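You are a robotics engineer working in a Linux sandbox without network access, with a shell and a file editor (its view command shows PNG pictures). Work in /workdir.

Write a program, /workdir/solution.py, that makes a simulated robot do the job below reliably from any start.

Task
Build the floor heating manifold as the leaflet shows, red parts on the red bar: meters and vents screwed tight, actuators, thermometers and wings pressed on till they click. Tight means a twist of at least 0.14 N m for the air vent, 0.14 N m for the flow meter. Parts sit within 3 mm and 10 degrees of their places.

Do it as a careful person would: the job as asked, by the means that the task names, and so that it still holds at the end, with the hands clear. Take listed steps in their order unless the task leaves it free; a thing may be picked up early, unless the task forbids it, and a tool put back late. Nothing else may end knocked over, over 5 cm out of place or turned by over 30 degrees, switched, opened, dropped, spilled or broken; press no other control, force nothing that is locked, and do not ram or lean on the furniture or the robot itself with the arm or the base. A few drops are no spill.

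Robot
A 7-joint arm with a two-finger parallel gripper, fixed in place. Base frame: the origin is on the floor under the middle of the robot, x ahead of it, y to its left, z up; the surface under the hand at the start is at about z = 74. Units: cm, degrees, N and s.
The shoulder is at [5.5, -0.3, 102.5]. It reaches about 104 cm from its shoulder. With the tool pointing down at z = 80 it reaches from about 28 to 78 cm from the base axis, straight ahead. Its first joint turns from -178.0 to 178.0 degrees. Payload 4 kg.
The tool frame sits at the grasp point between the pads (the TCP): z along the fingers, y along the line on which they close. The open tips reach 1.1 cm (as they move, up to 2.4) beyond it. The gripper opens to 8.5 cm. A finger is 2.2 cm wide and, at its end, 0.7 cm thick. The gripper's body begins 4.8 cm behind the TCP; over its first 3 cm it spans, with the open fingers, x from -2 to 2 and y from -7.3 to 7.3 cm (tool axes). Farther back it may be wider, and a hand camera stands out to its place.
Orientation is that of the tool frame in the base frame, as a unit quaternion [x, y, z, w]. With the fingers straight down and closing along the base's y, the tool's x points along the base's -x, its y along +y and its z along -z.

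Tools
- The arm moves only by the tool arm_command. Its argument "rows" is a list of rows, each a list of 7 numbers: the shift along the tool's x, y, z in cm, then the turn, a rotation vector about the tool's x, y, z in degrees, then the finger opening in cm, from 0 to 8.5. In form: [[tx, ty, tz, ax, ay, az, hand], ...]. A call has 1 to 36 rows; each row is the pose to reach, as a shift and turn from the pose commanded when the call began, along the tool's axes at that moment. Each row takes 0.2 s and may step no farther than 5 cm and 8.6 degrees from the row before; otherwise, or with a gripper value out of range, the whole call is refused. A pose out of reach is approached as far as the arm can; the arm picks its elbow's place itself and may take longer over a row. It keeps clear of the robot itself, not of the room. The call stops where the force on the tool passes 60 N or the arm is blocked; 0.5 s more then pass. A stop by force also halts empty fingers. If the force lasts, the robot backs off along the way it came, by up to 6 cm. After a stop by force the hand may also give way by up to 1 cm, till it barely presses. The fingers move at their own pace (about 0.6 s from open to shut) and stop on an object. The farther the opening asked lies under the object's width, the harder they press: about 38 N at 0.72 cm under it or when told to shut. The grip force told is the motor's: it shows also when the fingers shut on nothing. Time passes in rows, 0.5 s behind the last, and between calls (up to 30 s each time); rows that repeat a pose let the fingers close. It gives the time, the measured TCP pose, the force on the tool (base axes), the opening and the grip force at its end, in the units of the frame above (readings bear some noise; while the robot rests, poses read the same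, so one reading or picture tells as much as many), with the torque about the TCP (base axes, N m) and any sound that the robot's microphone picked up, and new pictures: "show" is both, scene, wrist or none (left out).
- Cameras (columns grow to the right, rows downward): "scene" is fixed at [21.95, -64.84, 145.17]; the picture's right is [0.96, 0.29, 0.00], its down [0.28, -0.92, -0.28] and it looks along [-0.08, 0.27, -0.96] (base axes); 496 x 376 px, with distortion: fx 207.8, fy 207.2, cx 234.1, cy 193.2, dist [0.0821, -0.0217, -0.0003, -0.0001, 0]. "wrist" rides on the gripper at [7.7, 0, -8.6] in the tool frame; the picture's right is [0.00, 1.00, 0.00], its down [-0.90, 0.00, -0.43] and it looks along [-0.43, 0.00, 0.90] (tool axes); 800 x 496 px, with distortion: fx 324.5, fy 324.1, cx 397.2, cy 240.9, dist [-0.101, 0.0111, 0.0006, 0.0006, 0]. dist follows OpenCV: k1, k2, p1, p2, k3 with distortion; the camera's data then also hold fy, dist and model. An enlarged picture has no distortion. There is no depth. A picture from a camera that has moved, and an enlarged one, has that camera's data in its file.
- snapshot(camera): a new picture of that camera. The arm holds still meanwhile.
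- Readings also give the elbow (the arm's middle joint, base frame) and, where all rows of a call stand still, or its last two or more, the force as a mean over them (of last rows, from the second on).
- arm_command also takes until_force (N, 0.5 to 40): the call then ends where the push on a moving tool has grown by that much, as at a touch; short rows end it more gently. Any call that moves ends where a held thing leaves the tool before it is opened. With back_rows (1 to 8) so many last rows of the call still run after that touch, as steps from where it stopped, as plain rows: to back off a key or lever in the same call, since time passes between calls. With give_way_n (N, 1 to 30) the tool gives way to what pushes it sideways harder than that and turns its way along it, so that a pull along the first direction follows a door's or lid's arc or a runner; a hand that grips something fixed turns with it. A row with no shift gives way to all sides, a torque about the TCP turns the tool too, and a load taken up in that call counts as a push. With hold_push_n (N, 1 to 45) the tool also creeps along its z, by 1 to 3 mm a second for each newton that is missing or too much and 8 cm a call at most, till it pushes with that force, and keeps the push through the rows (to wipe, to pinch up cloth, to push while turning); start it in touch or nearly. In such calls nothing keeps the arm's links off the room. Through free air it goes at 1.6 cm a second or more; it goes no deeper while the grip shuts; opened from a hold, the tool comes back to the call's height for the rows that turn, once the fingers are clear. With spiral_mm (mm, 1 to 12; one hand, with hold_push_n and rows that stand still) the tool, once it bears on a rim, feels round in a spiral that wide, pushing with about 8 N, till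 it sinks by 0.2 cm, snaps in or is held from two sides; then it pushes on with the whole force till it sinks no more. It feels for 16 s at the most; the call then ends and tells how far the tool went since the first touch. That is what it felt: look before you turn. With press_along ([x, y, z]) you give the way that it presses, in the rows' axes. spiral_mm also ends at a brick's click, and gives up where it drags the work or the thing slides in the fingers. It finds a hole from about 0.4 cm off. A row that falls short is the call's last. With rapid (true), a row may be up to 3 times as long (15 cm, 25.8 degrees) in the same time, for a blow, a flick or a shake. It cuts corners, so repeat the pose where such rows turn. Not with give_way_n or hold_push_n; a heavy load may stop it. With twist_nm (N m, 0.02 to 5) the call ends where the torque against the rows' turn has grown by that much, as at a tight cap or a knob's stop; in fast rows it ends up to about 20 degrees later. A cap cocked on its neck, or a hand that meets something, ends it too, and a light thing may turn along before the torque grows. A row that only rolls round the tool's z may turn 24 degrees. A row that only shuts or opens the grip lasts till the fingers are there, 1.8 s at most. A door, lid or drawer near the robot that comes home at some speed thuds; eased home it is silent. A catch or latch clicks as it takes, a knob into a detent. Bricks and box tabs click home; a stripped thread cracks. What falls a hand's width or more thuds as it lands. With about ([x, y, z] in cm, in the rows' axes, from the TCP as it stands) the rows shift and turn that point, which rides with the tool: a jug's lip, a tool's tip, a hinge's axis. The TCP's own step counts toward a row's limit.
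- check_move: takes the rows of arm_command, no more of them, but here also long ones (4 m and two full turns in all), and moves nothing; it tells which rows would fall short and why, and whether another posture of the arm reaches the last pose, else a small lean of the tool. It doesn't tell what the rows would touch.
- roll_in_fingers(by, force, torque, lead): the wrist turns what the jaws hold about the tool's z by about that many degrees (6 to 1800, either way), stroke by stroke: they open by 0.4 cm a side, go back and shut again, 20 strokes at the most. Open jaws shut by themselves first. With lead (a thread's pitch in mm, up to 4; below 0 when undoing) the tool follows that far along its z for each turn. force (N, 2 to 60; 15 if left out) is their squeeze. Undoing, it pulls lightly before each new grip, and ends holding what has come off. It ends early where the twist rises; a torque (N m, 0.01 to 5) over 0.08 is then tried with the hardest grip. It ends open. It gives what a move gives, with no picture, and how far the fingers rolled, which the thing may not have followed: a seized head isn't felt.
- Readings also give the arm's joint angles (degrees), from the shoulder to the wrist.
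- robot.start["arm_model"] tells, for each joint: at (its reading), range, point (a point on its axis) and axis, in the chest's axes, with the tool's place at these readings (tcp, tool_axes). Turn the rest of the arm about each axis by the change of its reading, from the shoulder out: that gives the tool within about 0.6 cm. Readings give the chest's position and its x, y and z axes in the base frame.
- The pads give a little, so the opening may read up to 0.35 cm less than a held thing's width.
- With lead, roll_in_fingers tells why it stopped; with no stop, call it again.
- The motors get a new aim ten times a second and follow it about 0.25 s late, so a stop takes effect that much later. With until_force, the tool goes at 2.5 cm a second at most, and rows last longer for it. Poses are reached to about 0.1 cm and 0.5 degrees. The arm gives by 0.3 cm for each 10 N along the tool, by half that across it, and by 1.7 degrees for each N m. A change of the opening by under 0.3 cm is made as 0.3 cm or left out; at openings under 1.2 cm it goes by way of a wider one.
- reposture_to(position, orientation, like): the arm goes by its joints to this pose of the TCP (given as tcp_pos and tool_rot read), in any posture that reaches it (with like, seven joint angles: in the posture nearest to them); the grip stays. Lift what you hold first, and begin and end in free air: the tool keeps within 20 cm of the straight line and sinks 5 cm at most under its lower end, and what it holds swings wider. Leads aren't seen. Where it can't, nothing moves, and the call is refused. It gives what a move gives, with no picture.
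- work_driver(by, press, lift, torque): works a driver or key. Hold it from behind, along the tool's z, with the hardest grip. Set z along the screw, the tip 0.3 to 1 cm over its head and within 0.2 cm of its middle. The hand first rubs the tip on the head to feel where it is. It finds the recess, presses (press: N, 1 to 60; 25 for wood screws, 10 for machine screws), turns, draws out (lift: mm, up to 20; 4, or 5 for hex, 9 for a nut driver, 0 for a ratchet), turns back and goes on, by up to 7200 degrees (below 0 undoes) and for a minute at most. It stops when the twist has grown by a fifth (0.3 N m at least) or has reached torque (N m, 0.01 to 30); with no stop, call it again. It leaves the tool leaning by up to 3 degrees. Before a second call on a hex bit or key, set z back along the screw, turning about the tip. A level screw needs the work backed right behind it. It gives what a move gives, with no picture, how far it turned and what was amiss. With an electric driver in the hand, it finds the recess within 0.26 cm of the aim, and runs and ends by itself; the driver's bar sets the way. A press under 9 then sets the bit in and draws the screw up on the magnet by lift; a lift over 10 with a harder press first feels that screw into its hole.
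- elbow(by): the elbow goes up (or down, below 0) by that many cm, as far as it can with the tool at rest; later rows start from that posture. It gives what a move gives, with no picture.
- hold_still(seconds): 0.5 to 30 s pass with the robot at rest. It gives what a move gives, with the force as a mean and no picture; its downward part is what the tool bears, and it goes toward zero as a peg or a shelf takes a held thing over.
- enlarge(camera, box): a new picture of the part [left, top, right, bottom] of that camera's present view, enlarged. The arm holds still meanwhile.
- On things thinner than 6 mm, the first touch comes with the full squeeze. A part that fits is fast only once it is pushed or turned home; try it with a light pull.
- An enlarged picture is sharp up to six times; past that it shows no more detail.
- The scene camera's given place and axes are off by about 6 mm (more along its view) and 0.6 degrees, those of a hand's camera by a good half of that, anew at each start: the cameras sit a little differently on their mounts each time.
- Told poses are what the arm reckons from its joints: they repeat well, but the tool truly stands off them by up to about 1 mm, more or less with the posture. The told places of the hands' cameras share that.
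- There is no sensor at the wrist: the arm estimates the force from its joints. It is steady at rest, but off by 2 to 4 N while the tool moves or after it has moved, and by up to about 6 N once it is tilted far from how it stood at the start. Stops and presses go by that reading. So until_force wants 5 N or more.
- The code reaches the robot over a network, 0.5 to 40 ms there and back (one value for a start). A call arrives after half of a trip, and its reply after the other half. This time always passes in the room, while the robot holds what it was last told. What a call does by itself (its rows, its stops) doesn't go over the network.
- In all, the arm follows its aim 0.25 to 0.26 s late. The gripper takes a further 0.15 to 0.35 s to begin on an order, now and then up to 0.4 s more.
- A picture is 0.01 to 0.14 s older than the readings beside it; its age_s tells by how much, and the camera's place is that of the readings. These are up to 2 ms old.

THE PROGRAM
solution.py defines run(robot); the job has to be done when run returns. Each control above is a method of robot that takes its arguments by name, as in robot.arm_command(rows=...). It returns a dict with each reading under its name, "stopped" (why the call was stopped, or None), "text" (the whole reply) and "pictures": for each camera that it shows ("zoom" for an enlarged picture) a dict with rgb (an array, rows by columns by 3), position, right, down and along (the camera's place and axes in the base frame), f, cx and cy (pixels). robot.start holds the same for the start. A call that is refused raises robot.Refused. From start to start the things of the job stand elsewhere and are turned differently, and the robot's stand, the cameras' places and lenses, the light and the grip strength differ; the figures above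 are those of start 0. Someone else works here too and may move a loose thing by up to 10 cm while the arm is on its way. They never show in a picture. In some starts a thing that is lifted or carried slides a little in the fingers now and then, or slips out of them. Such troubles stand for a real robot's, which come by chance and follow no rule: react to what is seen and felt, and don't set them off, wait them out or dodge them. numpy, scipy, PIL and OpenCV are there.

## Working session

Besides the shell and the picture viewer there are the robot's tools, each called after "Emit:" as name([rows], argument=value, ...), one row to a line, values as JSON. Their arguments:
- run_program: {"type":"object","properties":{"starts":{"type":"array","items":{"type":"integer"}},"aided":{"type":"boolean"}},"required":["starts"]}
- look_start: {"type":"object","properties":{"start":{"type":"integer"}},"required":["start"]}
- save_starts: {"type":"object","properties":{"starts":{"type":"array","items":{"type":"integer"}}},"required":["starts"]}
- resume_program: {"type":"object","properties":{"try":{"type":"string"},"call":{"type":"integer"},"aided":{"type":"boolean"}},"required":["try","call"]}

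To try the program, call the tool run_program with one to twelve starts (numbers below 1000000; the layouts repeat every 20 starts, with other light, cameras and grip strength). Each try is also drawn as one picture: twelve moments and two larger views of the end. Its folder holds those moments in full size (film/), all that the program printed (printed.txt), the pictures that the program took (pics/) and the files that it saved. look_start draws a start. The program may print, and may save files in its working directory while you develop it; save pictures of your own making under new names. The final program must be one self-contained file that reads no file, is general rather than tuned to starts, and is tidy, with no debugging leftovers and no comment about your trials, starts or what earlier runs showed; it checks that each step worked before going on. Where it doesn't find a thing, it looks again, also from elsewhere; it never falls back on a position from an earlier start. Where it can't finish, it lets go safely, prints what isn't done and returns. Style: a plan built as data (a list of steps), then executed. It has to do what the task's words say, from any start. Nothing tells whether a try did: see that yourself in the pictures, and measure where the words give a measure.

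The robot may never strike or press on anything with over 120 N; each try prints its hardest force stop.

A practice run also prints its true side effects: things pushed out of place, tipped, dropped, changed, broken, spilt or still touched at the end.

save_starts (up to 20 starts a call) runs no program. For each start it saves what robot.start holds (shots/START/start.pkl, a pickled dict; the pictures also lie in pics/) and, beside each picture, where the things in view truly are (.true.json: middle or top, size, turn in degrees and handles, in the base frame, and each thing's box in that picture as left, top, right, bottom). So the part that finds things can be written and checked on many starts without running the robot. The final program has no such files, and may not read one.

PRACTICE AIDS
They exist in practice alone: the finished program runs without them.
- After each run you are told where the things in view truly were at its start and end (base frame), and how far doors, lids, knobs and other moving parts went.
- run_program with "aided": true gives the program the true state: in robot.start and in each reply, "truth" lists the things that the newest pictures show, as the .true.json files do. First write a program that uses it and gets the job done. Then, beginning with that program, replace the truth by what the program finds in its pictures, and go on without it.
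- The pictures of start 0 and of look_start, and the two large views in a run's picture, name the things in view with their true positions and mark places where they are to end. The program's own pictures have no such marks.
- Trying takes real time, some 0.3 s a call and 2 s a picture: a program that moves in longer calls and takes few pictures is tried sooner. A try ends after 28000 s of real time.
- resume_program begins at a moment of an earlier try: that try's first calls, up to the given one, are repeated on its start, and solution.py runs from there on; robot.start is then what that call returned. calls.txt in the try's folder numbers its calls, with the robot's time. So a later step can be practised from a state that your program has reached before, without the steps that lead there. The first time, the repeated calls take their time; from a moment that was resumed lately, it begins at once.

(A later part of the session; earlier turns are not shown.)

```bash
cd /workdir; cat dev/src/60_fitter.py
```

```text
# ---------------------------------------------------------------------------------------------
# Finding things
# ---------------------------------------------------------------------------------------------

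TABLE, NEEDLE = 74.0, 145.0


def read_dial(part, views):
    """Turns a thermometer's model about its axis, so that its needle points as the one seen."""
    if part.kind not in THERMOMETERS.values():
        return
    angles, score = np.arange(360), np.zeros(360)
    strips = [[along, aside, part.kind.length + 0.03] for aside in np.linspace(-0.3, 0.3, 21)
              for along in np.linspace(0.3, 1.2, 13)]
    points = apply(part.pose @ turn(UP, angles), strips)
    for view in views:
        if angle_between(view.origin - part.centre, part.pose[:3, 2]) < 65:
            u, v, _ = view.balanced()
            colour = view.read(u - v if part.kind.colour == RED else -u - v, view.project(points))
            score += gaussian_filter1d(colour.reshape(360, 21, 13).mean(2), 1.5, 1).max(1)
    if score.any():
        part.pose = part.pose @ turn(UP, gaussian_filter1d(score, 3, mode="wrap").argmax() - NEEDLE)


class Scout:
    """Keeps the knowledge of the room up to date."""

    def __init__(self, arm, room, steps):
        self.arm, self.room, self.steps = arm, room, steps
        self.askew, self.load_seen = cycle((0, 0, 25, -25, 45, -45)), None

    def look_round(self, point, distance, elevation):
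        """Views of a point from three sides, which differ from call to call."""
        first = heading(point) + next(self.askew)
        views = [self.arm.look(point, distance, elevation, first + side) for side in (70, 180, 290)]
        return [view for view in views if view]

    def pan(self, height, reach):
        views, side = [], np.sign(self.arm.tool[1, 3]) or 1
        for azimuth in side * np.array([75, 37, 0, -37, -75]):
            place = self.arm.kinematics.shoulder * [1, 1, 0] + reach * level(azimuth) + height * UP
            with suppress(Trouble):
                self.arm.travel(shift(place) @ hand_down(azimuth + 180, -28))
                views.append(self.arm.photo([0, 0, *self.arm.camera["rgb"].shape[1::-1]]))
        self.arm.eye.tint = table_tint(views)
        return views

    def get_bearings(self):
        """Finds the big things, calibrates the camera on the manifold and lists the parts."""
        room, views = self.room, []
        for height, reach in ((113, 42), (118, 50), (113, 34)):
            views += self.pan(height, reach)
            room.manifold = find_manifold(views, room.table)
            room.leaflet = room.manifold and find_leaflet(views, room.manifold)
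            if room.leaflet:
                break
        else:
            raise Trouble("the manifold or its leaflet is not to be seen")
        self.calibrate(views)
        fit(views, [room.leaflet], [room.manifold], LEVEL, (2, 1), step=2)
        room.rag = find_rag(views, room.solids(), room.table)
        for colour in NAMES:
            room.trays[colour] = find_tray(views, colour, room.solids(), room.manifold.centre, 48, room.table)[0]
        for colour, tray in list(room.trays.items()):
            self.survey(tray.centre, 25, colour)

    def calibrate(self, wide_views):
        arm, room = self.arm, self.room
        top = room.manifold.centre + 4 * UP
        views = [view for view in wide_views if view.shows(room.manifold.centre, 40)]
        for distance, elevation, side, roll in ((31, 58, 90, 0), (26, 86, 180, 130), (33, 72, 180, 0),
                                                (26, 80, 180, -130), (31, 58, 270, -60)):
            views += filter(None, [arm.look(top, distance, elevation, heading(top) + side, roll)])
        if calibrate(views, room.manifold, room.table, 0.15) < 0.6:
            raise Trouble("the camera cannot be calibrated")
        room.table = self.feel_table()
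        room.manifold.pose[2, 3] = room.table
        calibrate(views, room.manifold, room.table, 0.01)
        room.leaflet.pose[2, 3] = room.manifold.pose[2, 3] = room.table

    def feel_table(self):
        """The table's height, from a touch on the rim of a port."""
        arm, manifold = self.arm, self.room.manifold
        rims = manifold.pose @ shift([0, -BAR, PORT_TOP + tip_reach(1.2)]) @ hand_down(np.arange(0, 360, 90))
        arm.set_fingers(1.2)
        arm.travel(raised(rims, 3))
        left = arm.lower(raised(arm.aim, -3.6), 1.2)
        arm.rise(4)
        arm.set_fingers(8.5)
        return manifold.pose[2, 3] + (left - 0.64 if 0.1 < left < 1.1 else 0)

    def survey(self, centre, half, tray=None, sought=None):
        """Finds the loose parts round a place anew.

        A tray's colour limits it to that tray's set. A part of the `sought` kind is looked for
        even if all of that kind seem to be known.
        """
        room, centre = self.room, np.r_[centre[:2], self.room.table + 1]
        views = self.look_round(centre, 22 + 0.85 * half, 60)
        if len(views) < 2:
            return
        for colour, known in room.trays.items():
            if np.linalg.norm(known.centre - centre) < 12:
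                body, strength = find_tray(views, colour, [room.manifold, room.leaflet], known.centre, 12, room.table)
                room.trays[colour] = body if strength > 0.35 else known
        room.loose = [part for part in room.loose if np.abs(part.centre - centre).max() > half - 2
                      or sum(view.shows(part.centre, 25) for view in views) < 2]
        wanted = Counter(step.kind for step in self.steps if step.tray == tray) or self.missing()
        if sought:
            wanted |= Counter([sought])
        found = find_parts(views, wanted, room.solids(), centre, half, room.table)
        for part in found:
            read_dial(part, views)
        room.loose += found

    def missing(self):
        """How many parts of each kind are neither on their seats nor known to lie about."""
        return (Counter(step.kind for step in self.steps if step.part is None)
                - Counter(part.kind for part in self.room.loose))

    def haunts(self, step):
        """Where to look for a part for this step, and how widely; likely places come first."""
        room = self.room
        homes = [room.trays[step.tray].centre, room.manifold.centre, room.trays[RED + BLUE - step.tray].centre]
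        around = [home + 20 * level(heading(home) + side) for home in homes for side in (0, 90, 180, 270)]
        for places in (homes + around, homes):
            yield from [(part.centre, 12) for part in room.loose if part.kind is step.kind]
            yield from [(place, 20) for place in places if np.hypot(*place[:2]) > 25]

    def confirm(self, part):
        """Measures a part again from where the hand is; returns whether it is still there."""
        view, others = self.arm.close_up(part.centre, part.shape.radius + 2.5), self.room.solids(without=part)
        flat = min(angle_between(up, part.pose[2, :3]) for up in rest_ups(part.kind, part.pose[2, :3])) < 1
        spread = [0.4, 0.4, 0.01, 0.05, 0.05, 6] if flat else [0.4, 0.4, 0.1, 3, 3, 6]
        for wide in (False, True):
            guess, votes = replace(part), votes_without([view], others, 0.05)
            if wide:
                settle([view], votes, guess, [1.2, 1.2, 0, 0, 0, 15], 0.2)
            share = fit([view], [guess], others, spread, (0.4, 0.2, 0.1), step=0.15)
            got, most = support([view], votes, guess.shape, guess.pose, 0.15)
            if share > 0.55 and got[0] > (0.1 if share < 0.8 else -0.25) * most[0]:
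                part.pose = guess.pose
                read_dial(part, [view])
                return True
        return False

    def fit_load(self, view, pose, spread):
        """Fits the held part from this pose on; returns the matched share and its pose."""
        guess = Body(self.arm.load.shape, pose)
        share = fit([view], [guess], self.room.solids(), spread, (0.25, 0.12, 0.08), self.arm.tool[:3, :3], 0.1)
        return share, guess.pose

    def note_load(self):
        """Notes how the part shows in the fingers before it is lifted."""
        arm, held = self.arm, self.arm.held
        view = arm.close_up(held.centre, held.shape.radius + 1.5)
        share, pose = self.fit_load(view, held.pose, [0.15, 0.15, 0.15, 1, 1, 1])
        self.load_seen = share, inverse(arm.tool) @ pose

    def check_load(self):
        """Measures the part again in the fingers; returns the share of its outline that matches."""
        arm, held, (before, seen) = self.arm, self.arm.held, self.load_seen
        view, noted = arm.close_up(held.centre, held.shape.radius + 1.5), arm.tool @ seen
        share = self.fit_load(view, noted, [0.03, 0.03, 0.03, 0.3, 0.3, 0.3])[0]
        if share < before - 0.15:
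            better, pose = self.find_slid_load(view, noted)
            if better > max(share + 0.15, before - 0.3):
                share, held.pose = better, pose @ inverse(noted) @ held.pose
                self.load_seen = share, inverse(arm.tool) @ pose
        read_dial(held, [view])
        arm.load.pose = inverse(arm.tool) @ held.pose
        return share

    def find_slid_load(self, view, noted):
        """The best fit of the held part after a slide down and a turn between the pads."""
        arm, ratings = self.arm, []
        pads = arm.tool @ shift((tip_reach(arm.gap) - 0.5) * UP)
        axes, spread = [EY], [0.1, 0.03, 0.1, 0.5, 4, 0.5]
        if not arm.load.kind.round:
            axes, spread = [EY, UP], [0.1, 0.07, 0.1, 1.5, 4, 4]
        for slide, (axis, angle) in product(np.arange(0, 2.5, 0.3), [(EY, 0), *product(axes, (8, -8, 16, -16))]):
            guess = raised(pads @ turn(axis, angle) @ inverse(pads) @ noted, -slide)
            share, pose = self.fit_load(view, guess, spread)
            ratings.append((share - 0.03 * slide - 0.004 * abs(angle), pose))
        return max(ratings, key=lambda rating: rating[0])

    def measure_manifold(self, point):
        """Measures the manifold again near a point; returns whether it is still about there."""
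        arm, room, ratings = self.arm, self.room, []
        view, held = arm.close_up(point, 6.5), [arm.held] if arm.load else []
        for doubt in (0, 0.8):
            guess = replace(room.manifold)
            if doubt:
                settle([view], votes_without([view], room.mounted + held, 0.3), guess, [doubt, doubt, 0, 0, 0, 2], 0.25)
            motion = guess.pose @ inverse(room.manifold.pose)
            others = [Body(part.shape, motion @ part.pose) for part in room.mounted] + held
            share = fit([view], [guess], others, [0.5, 0.5, 0.005, 0.01, 0.01, 1], (0.5, 0.2, 0.1))
            ratings.append((share, share, guess))
        if best := best_rated(ratings, 0.55):
            room.move_manifold(best.pose)
        return best is not None

    def find_manifold_again(self):
        room = self.room
        views = self.look_round(room.manifold.centre, 42, 65)
        votes = [view.votes for view in views]
        attitudes = [turn(UP, heading(room.manifold.pose[:3, 0]) + yaw) for yaw in range(-45, 46, 5)]
        places = ground_grid(room.manifold.pose[:3, 3], 13, 0.8, room.table).reshape(-1, 3)
        manifold = best_rated([rate_upright(views, votes, guess, [], 0.6)
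                               for guess in scan(views, votes, MANIFOLD, attitudes, places, 0.8, 4, 2)], 0.35)
        if manifold is None:
            raise Trouble("the manifold is not to be seen")
        room.move_manifold(manifold.pose)

    def find_on_seat(self, step):
        """The step's part as it stands on its seat, posed in the seat's frame, or None."""
        part, pose = step.part, None
        if self.measure_manifold(part.centre):
            pose = self.fit_on_seat(step, [self.arm.close_up(part.centre, part.shape.radius + 1.5)], 0.6)
        else:
            self.find_manifold_again()
        if pose is None:
            views = self.look_round(part.centre, 24, 55)
            fit(views, [guess := replace(self.room.manifold)], self.room.mounted, LEVEL)
            self.room.move_manifold(guess.pose)
            pose = self.fit_on_seat(step, views, 0.5)
        return pose

    def fit_on_seat(self, step, views, least):
        others, ratings = self.room.solids(without=step.part), []
        for play in ([0.03, 0.03, 0.3, 0.3, 0.3, 3], [0.2, 0.2, 0.3, 4, 4, 3]):
            for height in np.arange(0, step.entry - step.home + 0.4, 0.35):
                guess = Body(step.part.shape, raised(step.part.pose, height))
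                share = fit(views, [guess], others, play, (0.25, 0.1), step=0.1)
                ratings.append((share - play[0], share, guess))
            if best_rated(ratings, 0.8):
                break
        best = best_rated(ratings, least)
        return best and inverse(step.seat(self.room.manifold)) @ best.pose


# ---------------------------------------------------------------------------------------------
# Doing the steps
# ---------------------------------------------------------------------------------------------

class Fitter:
    """Carries out the steps."""
    ATTEMPTS, TORQUE, LEAD = 24, 0.22, 1.2

    def __init__(self, robot, steps):
        self.room = Room(TABLE)
        self.arm = Arm(robot, self.room)
        self.scout = Scout(self.arm, self.room, steps)
        self.first_gap = 0.0

    def carry_out(self, step):
        """Fetches and fixes one part, starting over where something goes wrong."""
        trouble = Trouble("the part cannot be brought upright")
        for _ in range(self.ATTEMPTS):
            try:
                if step.part is not None:
                    return self.make_fast(step)
                move = self.plan(step)
                if move is None:
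                    trouble = Trouble("no such part is to be found where it can be gripped")
                    break
                self.advance(step, move)
            except Trouble as error:
                trouble = error
                self.let_go()
        raise trouble

    def plan(self, step):
        """The best next move for a part of the step's kind, looked for till there is one, or None."""
        while self.room.last_seen:
            place = self.room.last_seen.pop()
            if self.scout.missing()[step.kind]:
                self.scout.survey(place, 18)
                self.room.last_seen = [other for other in self.room.last_seen if np.hypot(*(other - place)[:2]) > 6]
        for place, half in self.scout.haunts(step):
            moves = []
            for part in sorted(self.room.loose, key=lambda part: part.tilt):
                if part.kind is step.kind and (part.tilt < 8 or all(move.cost > 20 for move in moves)):
                    moves += filter(None, [Planner(self.arm.kinematics, self.room, part).next_move(step)])
            if moves:
                return min(moves, key=lambda move: move.cost)
            self.scout.survey(place, half, sought=step.kind)
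        return None

    def advance(self, step, move):
        """Makes one move: the part is laid aside, turned upright or put on its seat."""
        if self.pick(move):
            step.moves += 1
            if move.goal[2, 3] > self.room.table + 5:
                self.put_on(step, move)
            else:
                self.set_down(move)

    def pick(self, move):
        """Grips the part and lifts it; returns False if it lies otherwise than was planned for."""
        arm, part, grasp = self.arm, move.part, move.grasp
        planned = part.pose
        arm.travel(raised(part.pose @ grasp.pose, HOVER))
        arm.set_fingers(grasp.opening)
        if not self.scout.confirm(part):
            self.room.failed_grips.append(part.pose @ grasp.pose)
            self.room.loose.remove(part)
            self.room.last_seen.append(part.centre)
            raise Trouble("the part is not where it was")
        change = untwist(inverse(planned) @ part.pose)
        if np.linalg.norm(change[:3]) > 0.6 or np.linalg.norm(change[3:]) > 8:
            return False
        goal = part.pose @ grasp.pose
        arm.move(raised(goal, HOVER))
        self.room.failed_grips.append(goal)
        self.room.loose.remove(part)
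        self.room.last_seen.append(part.centre)
        if arm.lower(goal, 0.6, 7) > 0.3:
            raise Trouble("the fingers met something on the way to the part")
        arm.set_fingers(0)
        if abs(arm.gap - grasp.width) > 0.7:
            arm.set_fingers(grasp.opening)
            raise Trouble("the fingers missed the part")
        self.room.failed_grips.pop()
        held = inverse(arm.tool) @ part.pose
        held[1, 3] = inverse(grasp.pose)[1, 3]
        arm.load, self.first_gap = Part(part.shape, held, part.kind), arm.gap
        self.scout.note_load()
        arm.rise(2)
        return True

    def release(self):
        """Opens the fingers; returns the part as it was held."""
        part, self.arm.load = self.arm.held, None
        self.room.last_seen.append(part.centre)
        self.arm.set_fingers(max(self.arm.gap, self.first_gap) + RELEASE)
        return part

    def set_down(self, move):
        arm, room = self.arm, self.room
        goal = move.goal @ move.grasp.pose
        arm.travel(raised(goal, 4))
        self.scout.check_load()
        if angle_between(move.goal[:3, 2], UP) < 1:
            goal = move.goal @ inverse(arm.load.pose)
        arm.move(raised(goal, 3.5))
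        arm.lower(raised(goal, -0.8), 1.6)
        part = self.release()
        arm.rise(HOVER)
        part = let_down(rested(part, nearest_rest(part), room.table), room.solids(), room.table)
        if part.tilt < 1 or self.scout.confirm(part):
            room.loose.append(part)

    def put_on(self, step, move):
        """Sets the held part on its seat and lets go of it; one that drops there may have gone on."""
        arm, room = self.arm, self.room
        hold = inverse(step.seat(room.manifold)) @ move.goal
        step.hand, arm.clicked = hold @ move.grasp.pose, False
        try:
            self.seat_load(step, hold)
            self.release()
        except Dropped:
            if np.linalg.norm((arm.tool - step.seat(room.manifold))[:2, 3]) > 1.5:
                raise
            self.let_go()
        step.part = Part(step.kind.shape, step.seat(room.manifold) @ hold, step.kind)
        step.fast = arm.clicked or step.fixing in ("lay", "push")
        room.mounted.append(step.part)

    def seat_load(self, step, hold):
        """Lines the held part up over its seat, lowers it by touch and pushes it on."""
        arm, room, depth = self.arm, self.room, step.entry - step.home
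        for _ in range(3):
            arm.travel(raised(step.seat(room.manifold) @ step.hand, depth + 4), sweep=step.sweep)
            matched = self.scout.check_load() > 0.45 or not step.turns
            if self.scout.measure_manifold(step.seat(room.manifold)[:3, 3] + depth * UP):
                break
            self.scout.find_manifold_again()
        home = step.seat(room.manifold) @ hold @ inverse(arm.load.pose)
        planned = step.seat(room.manifold) @ step.hand
        if not matched or abs(arm.gap - self.first_gap) > 0.4 or not near(home, planned, 9, 6):
            raise Trouble("the part has shifted in the fingers")
        arm.move(raised(home, depth + 2))
        beyond = 0.1 + max(home[2, 3] - planned[2, 3], 0)
        left = arm.lower(raised(home, -beyond), depth + beyond + 0.5) - beyond
        if left > depth - step.slack:
            arm.push(8, spiral_mm=3)
        if step.fixing in ("push", "click") and not arm.clicked:
            arm.push(33)

    def make_fast(self, step):
        """Looks at the part on its seat, and screws or presses it till it is felt and seen to be home."""
        arm, room = self.arm, self.room
        for attempt in range(4):
            self.go_over(step, step.hand, step.kind.length + 2)
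            pose = self.scout.find_on_seat(step)
            locked = step.fast and step.fixing in ("screw", "click")
            seen_home = pose is not None and pose[2, 3] < 0.3
            if step.fast and seen_home or locked and (pose is None or attempt > 1):
                return
            if pose is None or not locked and not self.has_entered(step, pose):
                room.mounted.remove(step.part)
                if pose is not None:
                    room.loose.append(replace(step.part, pose=step.seat(room.manifold) @ pose))
                step.part = None
                raise Trouble("the part is not on its seat")
            step.fast = self.screw(step) if step.fixing == "screw" else self.press(step)
        raise Trouble("the part does not go home")

    @staticmethod
    def has_entered(step, pose):
        return np.linalg.norm(pose[:2, 3]) < 0.35 and angle_between(pose[:3, 2], UP) < 8

    def go_over(self, step, hand, height):
        """Brings the tool to a pose in the seat's frame, this much higher."""
        arm = self.arm
        goal = raised(step.seat(self.room.manifold) @ hand, height)
        miss = untwist(inverse(arm.aim) @ goal)
        if np.linalg.norm(miss[:2]) > 1.2 or np.linalg.norm(miss[3:5]) > 7:
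            arm.travel(raised(step.seat(self.room.manifold) @ step.hand, step.kind.length + 2), sweep=step.sweep)
        arm.move(goal)

    def screw(self, step):
        """Turns the part, stroke by stroke, till it is tight; returns whether it got so."""
        arm = self.arm
        self.go_over(step, step.hand, step.kind.length + 2)
        arm.set_fingers(step.kind.grip.width + ROLL_RELEASE)
        if arm.lower(raised(step.seat(self.room.manifold) @ step.hand, 0.5), 0.3, 7) > 0.3:
            raise Trouble("the fingers met something on the way to the part")
        for stroke in range(26):
            height = max(0.5 - 0.1 * self.LEAD * stroke * step.sweep / 180, 0)
            self.go_over(step, step.hand @ turn(UP, -step.sweep), height)
            stopped = arm.call("roll_in_fingers", by=2 * step.sweep, force=20, torque=self.TORQUE,
                               lead=self.LEAD)
            if stopped:
                return "twist" in stopped
        return False

    def press(self, step):
        """Presses on the part with the fingertips; returns whether that brought it home."""
        arm, kind = self.arm, step.kind
        self.go_over(step, step.hand, kind.length + 2)
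        arm.set_fingers(step.tips[0])
        hand = step.hand.copy()
        hand[2, 3] = step.tips[1] + tip_reach(step.tips[0])
        top = step.seat(self.room.manifold) @ hand
        arm.lower(top, 1.2)
        left = arm.push(40) - top[2, 3]
        arm.rise(5)
        arm.set_fingers(kind.grip.width + RELEASE)
        return arm.clicked or left < 0.1

    def let_go(self):
        """Puts down what the hand still holds, and lifts the hand."""
        arm = self.arm
        if arm.load:
            with suppress(Trouble):
                arm.set_fingers(0)
                self.put_aside()
        with suppress(Trouble):
            if arm.load and arm.gap >= 0.3:
                arm.lower(raised(arm.aim, self.room.table - arm.aim[2, 3]), 1.0)
                self.release()
        arm.load = None
        with suppress(Trouble):
            arm.rise(HOVER)
            arm.set_fingers(max(arm.opening, 5))

    def put_aside(self):
        """Sets the held part down, as it hangs, on a free spot."""
        arm, part = self.arm, self.arm.held
        grasp = Grasp(inverse(arm.load.pose), arm.gap, arm.gap + RELEASE, 0)
        planner = Planner(arm.kinematics, self.room, part)
        if move := planner.cheapest(planner.set_downs(grasp, over_origin(part)), planner.without):
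            self.set_down(move)


def run(robot):
    steps = leaflet_steps()
    fitter, done = Fitter(robot, steps), 0
    try:
        fitter.scout.get_bearings()
        for step in steps:
            fitter.carry_out(step)
            done += 1
    except Trouble as trouble:
        print(f"Stopped: {trouble}. Not done:", "; ".join(map(str, steps[done:])))
    fitter.let_go()
```

```bash
cd /workdir; cat dev/src/50_arm.py; cat dev/hooks.py; cat dev/ldp.py dev/t34.py
```

```text
# ---------------------------------------------------------------------------------------------
# The arm
# ---------------------------------------------------------------------------------------------

def between(start, end, pace=4.0):
    """Poses along a straight move, no farther apart than the pace (cm) and 8 degrees."""
    motion = untwist(inverse(start) @ end)
    count = int(max(np.linalg.norm(motion[:3]) / pace, np.linalg.norm(motion[3:]) / 8)) + 1
    return list(start @ twist(np.arange(1, count + 1)[:, None] / count * motion))


class Arm:
    """The robot's moves and its hand camera. `load` is the held part, posed in the tool frame."""
    DETOURS = ((0, 0), (3, 0), (7, 0), (3, 10), (13, 0), (7, 20), (20, 0), (13, 32))

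    def __init__(self, robot, room):
        self.robot, self.room, self.reply = robot, room, robot.start
        self.kinematics, self.camera = Kinematics(robot.start), robot.start["pictures"]["wrist"]
        self.lens, self.eye = inverse(self.tool) @ camera_pose(self.camera), Eye(np.eye(4))
        self.aim, self.opening, self.load, self.clicked = self.tool, self.gap, None, False

    @property
    def tool(self):
        return make_pose(Rotation.from_quat(self.reply["tool_rot"]).as_matrix(), self.reply["tcp_pos"])

    @property
    def gap(self):
        return float(np.clip(round(self.reply["finger_gap"], 1), 0, 8.5))

    @property
    def held(self):
        """The load, posed in the base frame."""
        return replace(self.load, pose=self.tool @ self.load.pose)

    def call(self, control, aim=None, **arguments):
        """Runs a control that is meant to end at `aim`; returns why it was stopped, or None."""
        try:
            self.reply = getattr(self.robot, control)(**arguments)
        except self.robot.Refused as refusal:
            raise Refusal(f"{control} was refused: {refusal}") from refusal
        self.clicked |= any(line.startswith("heard") and ("snap" in line or "click" in line)
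                            for line in self.reply["text"].splitlines())
        stopped = self.reply["stopped"]
        self.aim = aim if aim is not None and not stopped and near(self.tool, aim) else self.tool
        if self.load and (self.gap < 0.3 or "left the tool" in (stopped or "")):
            self.room.last_seen.append(self.held.centre)
            raise Dropped("the part slipped out")
        return stopped

    def follow(self, poses, **options):
        for batch in (poses[start:start + 36] for start in range(0, len(poses), 36)):
            rows = [[*untwist(inverse(self.aim) @ pose).tolist(), self.opening] for pose in batch]
            if stopped := self.call("arm_command", batch[-1], rows=rows, **options):
                return stopped
        return None

    def move(self, goal):
        """A straight move through free air; with a load it is ready to stop at a touch."""
        wary = {"until_force": 12} if self.load else {}
        for _ in range(3):
            if near(self.aim, goal, 0.04, 0.3):
                return
            if stopped := self.follow(between(self.aim, goal), **wary):
                raise Trouble(f"a move was stopped: {stopped}")

    def rise(self, height):
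        self.follow(between(self.aim, raised(self.aim, height), 2.5))

    def lower(self, goal, careful, force=6.0):
        """Comes down till it touches, slowly in the last stretch; returns the height left."""
        above = raised(goal, min(careful, self.aim[2, 3] - goal[2, 3]))
        self.follow(between(self.aim, above) + between(above, goal, max(0.12, careful / 20)),
                    until_force=force)
        return self.tool[2, 3] - goal[2, 3]

    def push(self, force, **options):
        """Pushes along the tool, then takes the push back; returns the height that it got to."""
        before = self.reply["ft_force"][2]
        self.follow([self.aim] * 10, hold_push_n=force, **options)
        height, left = self.tool[2, 3], self.reply["ft_force"][2] - before
        if left > 5:
            self.rise(0.03 * left)
        return height

    def set_fingers(self, opening):
        self.opening = float(np.clip(opening, 0, 8.5))
        self.follow([self.aim])

    def outer_points(self):
        """Points on the hand and its load, also as that would hang after sliding a little."""
        hulls = [apply(shift(slide * UP) @ self.load.pose, self.load.shape.hull) for slide in (0, 1.5) if self.load]
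        return np.vstack(hand_points(self.gap) + hulls)

    def headroom(self, poses, relief, margin):
        """How far hand and load are above what is known, and above anything lying about."""
        points = self.outer_points()
        lowest = (poses[:, 2, :3] @ points.T).min(1) + poses[:, 2, 3]
        return np.minimum(relief.headroom(poses, points, margin), lowest - self.room.table - 4.5)

    def travel(self, poses, costs=0.0, sweep=0.0, roll=None):
        """Goes by the joints, above everything, to the handiest of these poses.

        `roll` is the angle of the last joint to come nearest to.
        """
        poses, relief = poses.reshape(-1, 4, 4), self.room.relief()
        joints, penalties = self.kinematics.postures(poses, relief, sweep=sweep)
        costs = costs + penalties + np.abs(joints - self.reply["joint angles"]).max(1) / 120
        if roll is not None:
            costs += np.abs(joints[:, 6] - roll) / 15
        for index in np.argsort(costs)[:min(np.isfinite(costs).sum(), 4)]:
            pose, posture = poses[index], joints[index]
            if (self.load and self.glide(pose, posture, relief)
                    or any(self.swing(pose, posture, relief, *detour) for detour in self.DETOURS)):
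                return self.move(pose)
        raise Trouble("the arm finds no way")

    def glide(self, pose, posture, relief):
        """Carries the load to above the pose, as low as is safe; returns whether it got there."""
        share, ends = np.linspace(0, 1, 61)[:, None], np.array([self.aim[:3, 3], pose[:3, 3]])
        path = self.reply["joint angles"] + share * (posture - self.reply["joint angles"])
        tools = self.kinematics.forward(path)[0]
        tools[0], tools[-1] = self.aim, pose
        places = ends[0] + share * (ends[1] - ends[0])
        tools[:, :3, 3] = places * [1, 1, 0] + self.room.table * UP
        heights = self.room.table + 2.2 - self.headroom(tools, relief, 2.5)
        heights[[0, -1]] = np.maximum(heights[[0, -1]], ends[:, 2])
        slope = max(np.linalg.norm(ends[1] - ends[0]), np.abs(path[-1] - path[0]).max() / 5, 4)
        tools[:, 2, 3] = (heights - slope * np.abs(share - share.T)).max(1)
        path, margins = self.kinematics.polish(tools, path, 12)
        if min(margins.min() - 3, self.kinematics.headroom(path, relief).min(),
               15 - np.abs(np.diff(path, axis=0)).max()) < 0:
            return False
        poses = between(self.aim, tools[0], 2.5)
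        for tool, following in zip(tools[1:], [*tools[2:], None]):
            if following is None or not near(poses[-1], following, 2.5, 7.9):
                poses += between(poses[-1], tool)
        with suppress(Refusal):
            if "force" in (self.follow(poses) or ""):
                raise Trouble("the hand met something on its way")
        return near(self.aim, tools[-1], 0.5, 3) and np.abs(path[-1] - self.reply["joint angles"]).max() < 12

    def swing(self, pose, posture, relief, lift, bow):
        """Rises and swings to above the pose if that way is free; `bow` raises its middle."""
        ends = np.array([self.aim, pose])
        heights = ends[:, 2, 3] + 2.2 - self.headroom(ends, relief, 2.5)
        ends[:, 2, 3] = np.maximum(heights + lift, ends[:, 2, 3])
        joints, margins = self.kinematics.polish(ends, [self.reply["joint angles"], posture], 12)
        share = np.linspace(0, 1, 49)[:, None]
        path = joints[0] + share * (joints[1] - joints[0]) - bow * np.sin(np.pi * share) * np.eye(7)[1]
        tools = self.kinematics.forward(path)[0]
        if min(margins.min(), self.headroom(tools, relief, 2.0).min() - 1.2,
               self.kinematics.headroom(path, relief).min()) < 0:
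            return False
        tools[-1] = ends[1]
        places = tools[:, :3, 3]
        bulge = np.linalg.norm(np.cross(places - places[0], unit(places[-1] - places[0])), axis=1).max()
        legs = 3 if bow or bulge > 24 else 2 if bulge > 10 else 1
        if ends[0, 2, 3] > self.aim[2, 3] + 0.3:
            self.rise(ends[0, 2, 3] - self.aim[2, 3])
        for index in range(48 // legs, 49, 48 // legs):
            try:
                stopped = self.call("reposture_to", tools[index], position=places[index].tolist(),
                                    orientation=Rotation.from_matrix(tools[index, :3, :3]).as_quat().tolist(),
                                    like=path[index].tolist())
            except Refusal:
                return False
            if stopped:
                raise Trouble(f"a swing was stopped: {stopped}")
        return True

    def photo(self, box):
        picture = self.robot.enlarge(camera="wrist", box=[int(edge) for edge in box])["pictures"]["zoom"]
        return View(picture, self.eye, Body(finger_shape(self.gap), self.tool))

    def close_up(self, point, radius):
        """A picture that shows this much around a point."""
        seen = apply(inverse(self.tool @ self.lens), point)
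        flat, focal = seen[:2] / max(seen[2], 1), self.camera["f"]
        size = np.array(self.camera["rgb"].shape[1::-1])
        middle = [self.camera["cx"], self.camera["cy"]] + focal * flat / (1 - self.camera["dist"][0] * flat @ flat)
        half = size * np.clip(focal * radius / max(seen[2], 1) / size[1], 0.09, 0.5)
        middle = np.clip(middle, half, size - half)
        return self.photo([*(middle - half), *(middle + half)])

    def look(self, point, distance, elevation, azimuth, roll=None):
        """A picture of a point from about this side of it, or None if the arm cannot get there."""
        tries = np.array(list(product((0, 20, -20, 40, -40), (0, 12), range(0, 360, 30))))
        aims = (shift(point) @ turn(UP, azimuth + tries[:, 0]) @ turn(EY, np.maximum(90 - elevation - tries[:, 1], 0))
                @ shift(distance * UP) @ FLIP @ turn(UP, tries[:, 2]) @ turn(EX, -16.5))
        poses = aims @ inverse(self.lens)
        free = self.headroom(poses, self.room.relief(), 2.5) > 2.2
        try:
            self.travel(poses[free], (np.abs(tries[:, :2]) @ [0.05, 0.12])[free], roll=roll)
        except Trouble:
            return None
        return self.photo([165, 0, 635, 290])




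# ======== dev hooks ========
import sys, time, pickle, traceback, os
np.set_printoptions(precision=2, suppress=True, linewidth=250)
DEV = dict(n=0, truth=[], t=0)
def LOG(*a):
    import resource; m = resource.getrusage(0).ru_maxrss // 1000
    if m > DEV.get('rss', 0) + 25: DEV['rss'] = m; a = (*a, 'RSS', m)
    print('%4d %4.0f' % (DEV['n'], DEV['t']), *a, file=DEV['f'], flush=True)
class Spy:
    def __init__(s, r): s.r, s.start, s.Refused = r, r.start, r.Refused
    def __getattr__(s, name):
        def f(**k):
            try: out = getattr(s.r, name)(**k)
            except s.r.Refused as e:
                LOG('REFUSED', name, str(e)[:150], {a: np.round(b, 1) for a, b in k.items() if a != 'rows'}); raise
            if DEV['t'] > DEV.get('limit', 3500): raise TimeoutError('dev limit')
            DEV['n'] += 1; DEV['t'] = out.get('time_s', DEV['t'])
            if out.get('truth'): DEV['truth'] = out['truth']
            if name != 'enlarge':
                extra = [l[:70] for l in out['text'].split('\n') if not l.startswith(('joint', 'elbow', 'chest', 'tool_rot', 'time_s', 'tcp_pos', 'ft_', 'finger_gap', 'grasp_force', 'mean', 'truth'))]
                opts = {a: b for a, b in k.items() if a not in ('rows', 'position', 'orientation', 'like')}
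                LOG('  .', name[:4], *opts.items(), out['tcp_pos'], 'F', out['ft_force'], 'Tz', out['ft_torque'][2], 'g', out['finger_gap'], 'j', np.round(out['joint angles']).astype(int)[[2, 4, 5, 6]], *extra)
            return out
        return f
def versus(b, name):
    T = [t for t in DEV['truth'] if t['name'].split()[-1] == name.split()[-1]]
    c = b.centre if name != 'manifold' else apply(b.pose, [-2.5, 0, 4.1])
    t = min(T, key=lambda t: np.linalg.norm(t['centre'] - c), default=None)
    return '' if t is None else 'err %s tilt %.0f/%s yaw %.0f/%s' % (c - t['centre'], b.tilt, t['tilt'], heading(b.pose[:3, 0]), t['yaw'])
def wrapm(cls, name, before=None, after=None):
    f = getattr(cls, name)
    def g(self, *a, **k):
        if before: before(self, *a, **k)
        try: r = f(self, *a, **k)
        except Trouble as e:
            if not hasattr(e, 'seen'): LOG('TROUBLE in', name, ':', e); e.seen = 1
            raise
        if after: after(self, r, *a, **k)
        return r
    setattr(cls, name, g)
_fit = fit
def fit(views, bodies, others=(), *a, **k):
    p0 = bodies[0].pose; s = _fit(views, bodies, others, *a, **k); DEV['fits'] = (DEV.get('fits', []) + [round(s, 2)])[-30:]
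    DEV['last'] = (views, bodies, others); return s
def shot(tag, bodies=None):
    views, B, others = DEV['last']; v = views[0]; im = v.rgb[..., ::-1].copy()
    for p in Outline(v, bodies or B, [], 0.2, 0.2).pixels: cv2.circle(im, tuple((p * 8).round().astype(int).tolist()), 10, (0, 255, 0), -1, cv2.LINE_AA, 3)
    cv2.imwrite('d%04d_%s.jpg' % (DEV['n'], tag), im, [1, 80])
    pickle.dump(dict(jpg=cv2.imencode('.jpg', v.rgb, [1, 95])[1], told=v.told, eye=(v.eye.mount, v.eye.tint), f=v.focal, mid=v.middle, tool=v.fingers.pose, gap=DEV['arm'].gap, truth=DEV['truth'], before=DEV.get('before'), room=roomstate(DEV['arm'].room)), open('d%04d_%s.pkl' % (DEV['n'], tag), 'wb'))
def roomstate(r):
    return dict(table=r.table, manifold=r.manifold.pose, leaflet=r.leaflet.pose, trays={c: t.pose for c, t in r.trays.items()}, rag=r.rag.astype(np.float32), loose=[(p.kind.name, p.pose) for p in r.loose], mounted=[(p.kind.name, p.pose) for p in r.mounted])
def reset(s, *a, **k): DEV['fits'] = []
def pre(part): DEV['fits'] = []; DEV['before'] = (part.kind.name, part.pose)
sg = lambda T: int(angle_between(T[:3, 2], -UP) * np.sign(T[2, 0]))
wrapm(Scout, 'calibrate', after=lambda s, r, *a: LOG('CAL table %.2f' % s.room.table, untwist(s.arm.eye.mount), versus(s.room.manifold, 'manifold')))
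wrapm(Scout, 'survey', after=lambda s, r, c, *a, **k: _survey(s, c, a) or LOG('SURVEY', c, a, len(s.room.loose), [(p.kind.name.split()[-1][:4], *p.centre[:2].round().astype(int).tolist(), round(p.tilt)) for p in s.room.loose if np.linalg.norm(p.centre - c) < 32]))
wrapm(Scout, 'confirm', lambda s, p: pre(p), lambda s, r, p: (LOG('CONFIRM', r, DEV['fits'], 'moved', p.centre - apply(DEV['before'][1], p.shape.centre), versus(p, p.kind.name)), shot('confirm')))
def _load(tag):
    def f(s, r):
        L = s.arm.load; b = s.arm.held; seen = s.load_seen[1]
        LOG(tag, DEV['fits'][-12:], 'moved', L.centre - apply(DEV['before'][1], L.shape.centre), untwist(L.pose @ inverse(DEV['before'][1]))[3:], 'bias', apply(seen, L.shape.centre) - L.centre, versus(b, L.kind.name)); shot(tag.lower(), [Body(L.shape, s.arm.tool @ seen)])
    return f
wrapm(Scout, 'check_load', lambda s: pre(s.arm.load), _load('LOAD'))
wrapm(Scout, 'note_load', lambda s: pre(s.arm.load), _load('NOTE'))
wrapm(Scout, 'measure_manifold', lambda s, *a: (reset(s), DEV.update(before=('manifold', s.room.manifold.pose))), lambda s, r, *a: (LOG('MANIFOLD', r, DEV['fits'], 'moved', untwist(inverse(DEV['before'][1]) @ s.room.manifold.pose)[[0, 1, 5]], versus(s.room.manifold, 'manifold')), shot('man')))
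def _seat(s, r, st, views, least):
    b = st.part if r is None else Body(st.part.shape, st.seat(s.room.manifold) @ r)
    LOG('SEAT', r if r is None else (r[:3, 3], round(b.tilt)), len(views), 'best', max(DEV['fits']), DEV['fits'][0], versus(b, st.kind.name)); shot('seat', [b])
wrapm(Scout, 'fit_on_seat', reset, _seat)
wrapm(Scout, 'find_manifold_again', after=lambda s, r: LOG('REFOUND', versus(s.room.manifold, 'manifold')))
wrapm(Fitter, 'plan', after=lambda s, m, st: m and LOG('PLAN', m.part.kind.name, m.part.centre, 'tilt %.0f' % m.part.tilt, '->', m.goal[:3, 3], 'tilt %.0f' % angle_between(m.goal[:3, 2], UP), 'cost %.1f w %.1f o %.1f' % (m.cost, m.grasp.width, m.grasp.opening), 'lean', sg(m.part.pose @ m.grasp.pose), sg(m.goal @ m.grasp.pose)))
wrapm(Fitter, 'carry_out', lambda s, st: LOG('STEP', st), lambda s, r, st: LOG('DONE', st))
for _n in ('advance', 'make_fast', 'seat_load', 'put_aside'): wrapm(Fitter, _n)
wrapm(Arm, 'travel')
_init = Arm.__init__
def _arm(s, *a): _init(s, *a); DEV['arm'] = s
Arm.__init__ = _arm
_run = run
def run(robot):
    DEV['f'] = open('log.txt', 'w'); t0 = time.process_time()
    try: _run(Spy(robot))
    except Exception: LOG('CRASH', traceback.format_exc()); print('CRASH', traceback.format_exc()[-300:])
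    import resource; LOG('END cpu %.0f rss %d' % (time.process_time() - t0, resource.getrusage(0).ru_maxrss / 1000))
_carry_out = Fitter.carry_out
def _co(s, st):
    try: _carry_out(s, st)
    except Trouble as e: LOG('FAILED', st, e); print('FAILED', st, e)
Fitter.carry_out = _co

_look_round = Scout.look_round
def _lr(s, *a):
    DEV['views'] = v = _look_round(s, *a); DEV['room0'] = roomstate(s.room); return v
Scout.look_round = _lr
def _survey(s, c, a):
    if len(a) < 2 and DEV.get('saved', 0) < 40:
        DEV['saved'] = DEV.get('saved', 0) + 1
        pickle.dump(dict(views=[dict(jpg=cv2.imencode('.jpg', v.rgb, [1, 95])[1], told=v.told, eye=(v.eye.mount, v.eye.tint), f=v.focal, mid=v.middle, tool=v.fingers.pose, gap=s.arm.gap) for v in DEV['views']], truth=DEV['truth'], room=DEV['room0'], after=roomstate(s.room), centre=c, half=a[0]), open('d%04d_survey.pkl' % DEV['n'], 'wb'))
    st = DEV['step'] if 'step' in DEV else None
    if st: LOG('  TRUE', [(t['centre'], t['tilt']) for t in DEV['truth'] if t['name'].split()[-1] == st.kind.name.split()[-1]])
wrapm(Fitter, 'carry_out', lambda s, st: DEV.update(step=st))
import random
_follow = Arm.follow
def _forced(s, poses, **k):
    if s.load is not None and DEV.get('drop'):
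        R = DEV.setdefault('rng', random.Random(hash(tuple(np.round(s.robot.start['pictures']['wrist']['rgb'].mean((0, 1)), 4)))))
        w = 1 if DEV.get('gliding') else 0.25 if k.get('until_force') == 6 else 0
        if R.random() < DEV['drop'] * w:
            n = R.randrange(min(len(poses), 32)) if w == 1 else 0; P = (poses + [poses[-1]] * 4)[:n + 4] if w == 1 else [s.aim] * 3
            LOG('FORCED', w, apply(P[min(n + 2, len(P) - 1)], s.load.centre))
            s.reply = s.robot.arm_command(rows=[[*untwist(inverse(s.aim) @ p).tolist(), 0 if i < n else min(s.gap + 1.5, 8.5)] for i, p in enumerate(P)]); s.aim = s.tool
            s.call('arm_command', s.aim, rows=[[0, 0, 0, 0, 0, 0, 0]] * 2)
    return _follow(s, poses, **k)
Arm.follow = _forced
_glide = Arm.glide
def _gl(s, pose, posture, relief):
    DEV['gliding'] = True; n = DEV['n']
    try: r = _glide(s, pose, posture, relief)
    finally: DEV['gliding'] = False
    LOG('GLIDE', r, DEV['n'] - n, np.round(s.reply['joint angles'] - posture)); return r
Arm.glide = _gl
exec(open('/workdir/dev/lds.py').read())
import json,re
S0=load(0)['start']; T0=make_pose(Rotation.from_quat(S0['tool_rot']).as_matrix(),S0['tcp_pos']); LENS=inverse(T0)@camera_pose(S0['pictures']['wrist'])
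def pan_views(run):
    f=sorted(glob.glob(run+'/d*_confirm.pkl'))[0]; d=pickle.load(open(f,'rb')); eye=Eye(*d['eye']); V=[]
    for j in sorted(glob.glob(run+'/pics/*zoom.json'))[:5]:
        p=json.load(open(j)); p['rgb']=cv2.imread(j[:-4]+'png')[...,::-1].copy()
        if p['f']<300: V.append(View(p,eye,Body(finger_shape(8.5),camera_pose(p)@inverse(LENS))))
    return V,mkR(d['room'])
exec(open('/workdir/dev/ldp.py').read())
for run in sorted(glob.glob('runs/01[478]_start*'))[int(sys.argv[1])::2]:
    V,R=pan_views(run); o=[R.manifold,R.leaflet]; out=[]
    places=[t.centre for t in R.trays.values()] if '018_start21' not in run else [R.trays[RED].centre,np.array([49,-35,74])]
    for p in places: out+=[round(find_tray(V,c,o,p,6,R.table)[1],2) for c in (RED,BLUE)]
    print(run[5:],len(V),out,[round(float(np.linalg.norm(p-R.manifold.centre))) for p in places],flush=True)
```

```bash
cd /workdir; cat dev/src/20_things.py; cat dev/ed.py
```

```text
# ---------------------------------------------------------------------------------------------
# The things of the job and the hand. A part's origin is the middle of its underside, z its axis.
# ---------------------------------------------------------------------------------------------

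def thermometer_shape(colour):
    return Shape([Lathe([(0, 0, STEEL), (0.75, 0, STEEL), (0.75, 1.23, colour), (2, 1.23, colour),
                         (2, 2.67, colour), (1.89, 2.76, colour), (1.72, 2.76, WHITE), (0, 2.76)])])


def wing_shape(colour):
    plate = [(0.8, 0.32), (2.49, 0.9), (2.7, 1.77), (2.5, 2.3), (1.61, 2.3), (0.8, 1.63)]
    hub = Lathe([(0.42, 1.2, colour), (0.42, 0, colour), (0.92, 0, colour), (0.92, 1.58, colour),
                 (0.35, 1.58, STEEL), (0.35, 1.68, STEEL), (0, 1.68)])
    return Shape([hub] + [Prism([(side * x, -0.285, z) for x, z in plate], 0.57 * EY, colour)
                          for side in (1, -1)], 0.15)


def manifold_shape():
    def square(half):
        corners = [(half, half - 0.33), (half - 0.33, half), (0.33 - half, half), (-half, half - 0.33)]
        return corners + [(-a, -b) for a, b in corners]

    def hexagon(radius):
        return [radius * level(angle)[:2] for angle in range(0, 360, 60)]

    pieces = [box((-19, 14), (-8.5, 8.5), (0, BOARD_TOP), WOOD)]
    for y, colour in ((-BAR, RED), (BAR, BLUE)):
        lengths = [(-12.75, 12.42, square(1.6), STEEL), (-8.25, -7.15, square(1.63), colour),
                   (-18.9, -12.75, hexagon(1.65), BRASS), (12.42, 13.55, hexagon(1.4), BRASS)]
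        pieces += [Prism([(start, y + a, 5.19 + b) for a, b in section], (end - start) * EX, shade)
                   for start, end, section, shade in lengths]
        pieces += [box((x - 0.9, x + 0.9), (y - 1.9, y + 1.9), (BOARD_TOP, 3.7), UNSEEN) for x in (-8, 8)]
        pieces += [Lathe([(1.33, 6.8, BRASS), (1.33, 7.68, BRASS), (0.95, PORT_TOP, BRASS),
                          (0.85, 7.66, DARK), (0.85, 6.9, DARK), (0, 6.9)], (x, y))
                   for x in (FIRST_PORT, *MIDDLE_PORTS, END_PORT)]
        pieces.append(Lathe([(1, 6.5, BRASS), (1, 7.15, BRASS), (0.39, 7.15, STEEL),
                             (0.39, 8.05, STEEL), (0.28, 8.2, STEEL), (0, 8.2)], (STEM, y)))
    return Shape(pieces, 0.3)


def tray_shape(holders):
    x, y = TRAY_HALF
    rims = [box(*spans, (0, TRAY_RIM), WOOD) for side in (1, -1)
            for spans in (((side * (x - RIM_WIDTH), side * x), (-y, y)),
                          ((-x, x), (side * (y - RIM_WIDTH), side * y)))]
    rings = [Lathe([(1.5, TRAY_FLOOR, WOOD), (1.5, 1.4, WOOD), (0.87, 1.4, WOOD), (0.87, TRAY_FLOOR)], at)
             for at in holders]
    return Shape([box((-x, x), (-y, y), (0, TRAY_FLOOR), WOOD)] + rims + rings)


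TRAY_HALF, TRAY_FLOOR, TRAY_RIM, RIM_WIDTH = np.array([12.35, 13.35]), 0.6, 1.5, 0.5
HOLDERS = {RED: [(7.5, -8), (7.5, 0), (7.5, 8), (-7.5, -8), (-7.5, 0)],
           BLUE: [(0, -8), (0, 0), (0, 8), (-7.5, 0), (-7.5, 8)]}
TRAY = {colour: tray_shape(holders) for colour, holders in HOLDERS.items()}
LEAFLET = Shape([Prism([(-7, -21.2, 0), (7, -21.2, 0), (7, -21.2, 26.6)], 42.4 * EY, WHITE)], 1.0)
BAR, STEM, FIRST_PORT, MIDDLE_PORTS, END_PORT = 5.0, -16.0, -10.5, (-5.0, 0.0, 5.0), 10.5
BOARD_TOP, PORT_TOP = 1.4, 7.76
MANIFOLD = manifold_shape()
METER = Shape([Lathe([(0, 0, BRASS), (0.745, 0, BRASS), (0.745, 0.88, BRASS), (1.22, 0.88, BRASS),
                      (1.22, 2.24, BRASS), (0.79, 2.24, GLASS), (0.79, 5.86, GLASS),
                      (0.6, 6.1, GLASS), (0, 6.1)])])
RING = Shape([Lathe([(0.845, 0, RED), (1.475, 0, RED), (1.475, 1.2, RED), (0.845, 1.2, RED),
                     (0.845, 0)])], 0.15)
INSERT = Shape([Lathe([(0, 0, BRASS), (0.72, 0, BRASS), (0.72, 0.85, BRASS), (1.135, 0.85, BRASS),
                       (1.135, 2.12, BRASS), (1.035, 2.22, BRASS), (0.24, 2.22, STEEL),
                       (0.24, 2.9, STEEL), (0, 2.9)])], 0.15)
VENT = Shape([Lathe([(0, 0, BRASS), (0.755, 0, BRASS), (0.755, 0.88, BRASS), (1.2, 0.88, BRASS),
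                     (1.575, 1.24, BRASS), (1.6, 4.39, BRASS), (1.285, 4.84, BRASS),
                     (0.485, 4.84, DARK), (0.485, 5.63, DARK), (0, 5.63)])])
ACTUATOR = Shape([Lathe([(0, 1.6, GLASS), (1.5, 1.6, GLASS), (1.5, 0, WHITE), (2, 0, WHITE),
                         (2, 0.6, BLUE), (2, 1.07, WHITE), (2, 4.8, WHITE), (1.75, 5.18, WHITE),
                         (1.06, 5.18, BLUE), (1.06, 5.6, BLUE), (0, 5.6)])])
THERMOMETER = {colour: thermometer_shape(colour) for colour in (RED, BLUE)}
WING = {colour: wing_shape(colour) for colour in (RED, BLUE)}


def tip_reach(gap):
    """How far the fingertips stand beyond the TCP at this opening."""
    return np.sqrt(5.75 ** 2 - (gap / 2 - 0.55) ** 2) - 3.3


def finger_pieces(gap):
    """The pads with their brackets, and the links behind them."""
    face, tip = gap / 2, tip_reach(gap)

    def slab(outline, half):
        return [Prism([(-half, side * y, z) for y, z in outline], 2 * half * EX, UNSEEN)
                for side in (1, -1)]

    def strip(inner, outer, front, back):
        return [(face + inner, tip - front), (face + outer, tip - front),
                (face + outer, tip - back), (face + inner, tip - back)]

    pads = slab(strip(0, 0.75, 0, 3.9), 1.1) + slab(strip(0.75, 1.3, 0.65, 3.9), 0.8)
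    links = slab([(face + 0.1, tip - 3.9), (face + 1.45, tip - 3.9), (face + 2.9, tip - 4.55),
                  (face + 3.15, tip - 5.1), (7.0, -7.3), (7.0, -9.0), (1.0, -9.0)], 1.4)
    links += slab([(face + 0.1, tip - 4.0), (face + 1.35, tip - 4.0), (2.2, -8.5), (0.7, -8.5)], 1.95)
    return pads, links


HAND_BODY = [box((-1.95, 1.95), (-1.9, 1.9), (-9.7, -4.8), UNSEEN),
             Lathe([(0, -9.6, UNSEEN), (3.8, -9.6, UNSEEN), (3.8, -24, UNSEEN), (4.7, -27)]),
             box((3.5, 9.8), (-2.2, 2.2), (-12.5, -8.0), UNSEEN),
             box((-5.5, -3.2), (-1.8, 1.8), (-12.8, -8.3), UNSEEN),
             box((3.5, 8.7), (-4.8, 4.8), (-18.4, -13), UNSEEN)]


@lru_cache(maxsize=32)
def finger_shape(gap):
    pads, links = finger_pieces(gap)
    return Shape(pads + links, 0.4)


def sub(f,a,b,n=1):
    import glob
    p=glob.glob('/workdir/dev/src/%s*'%f)[0] if f[0].isdigit() else '/workdir/dev/'+f
    s=open(p).read(); assert a in s,(f,a); open(p,'w').write(s.replace(a,b) if n==0 else s.replace(a,b,n))
def cut(f,a,b,new):
    import glob
    p=glob.glob('/workdir/dev/src/%s*'%f)[0]; s=open(p).read(); i=s.index(a); j=s.index(b,i) if b else len(s); open(p,'w').write(s[:i]+new+s[j:])
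```

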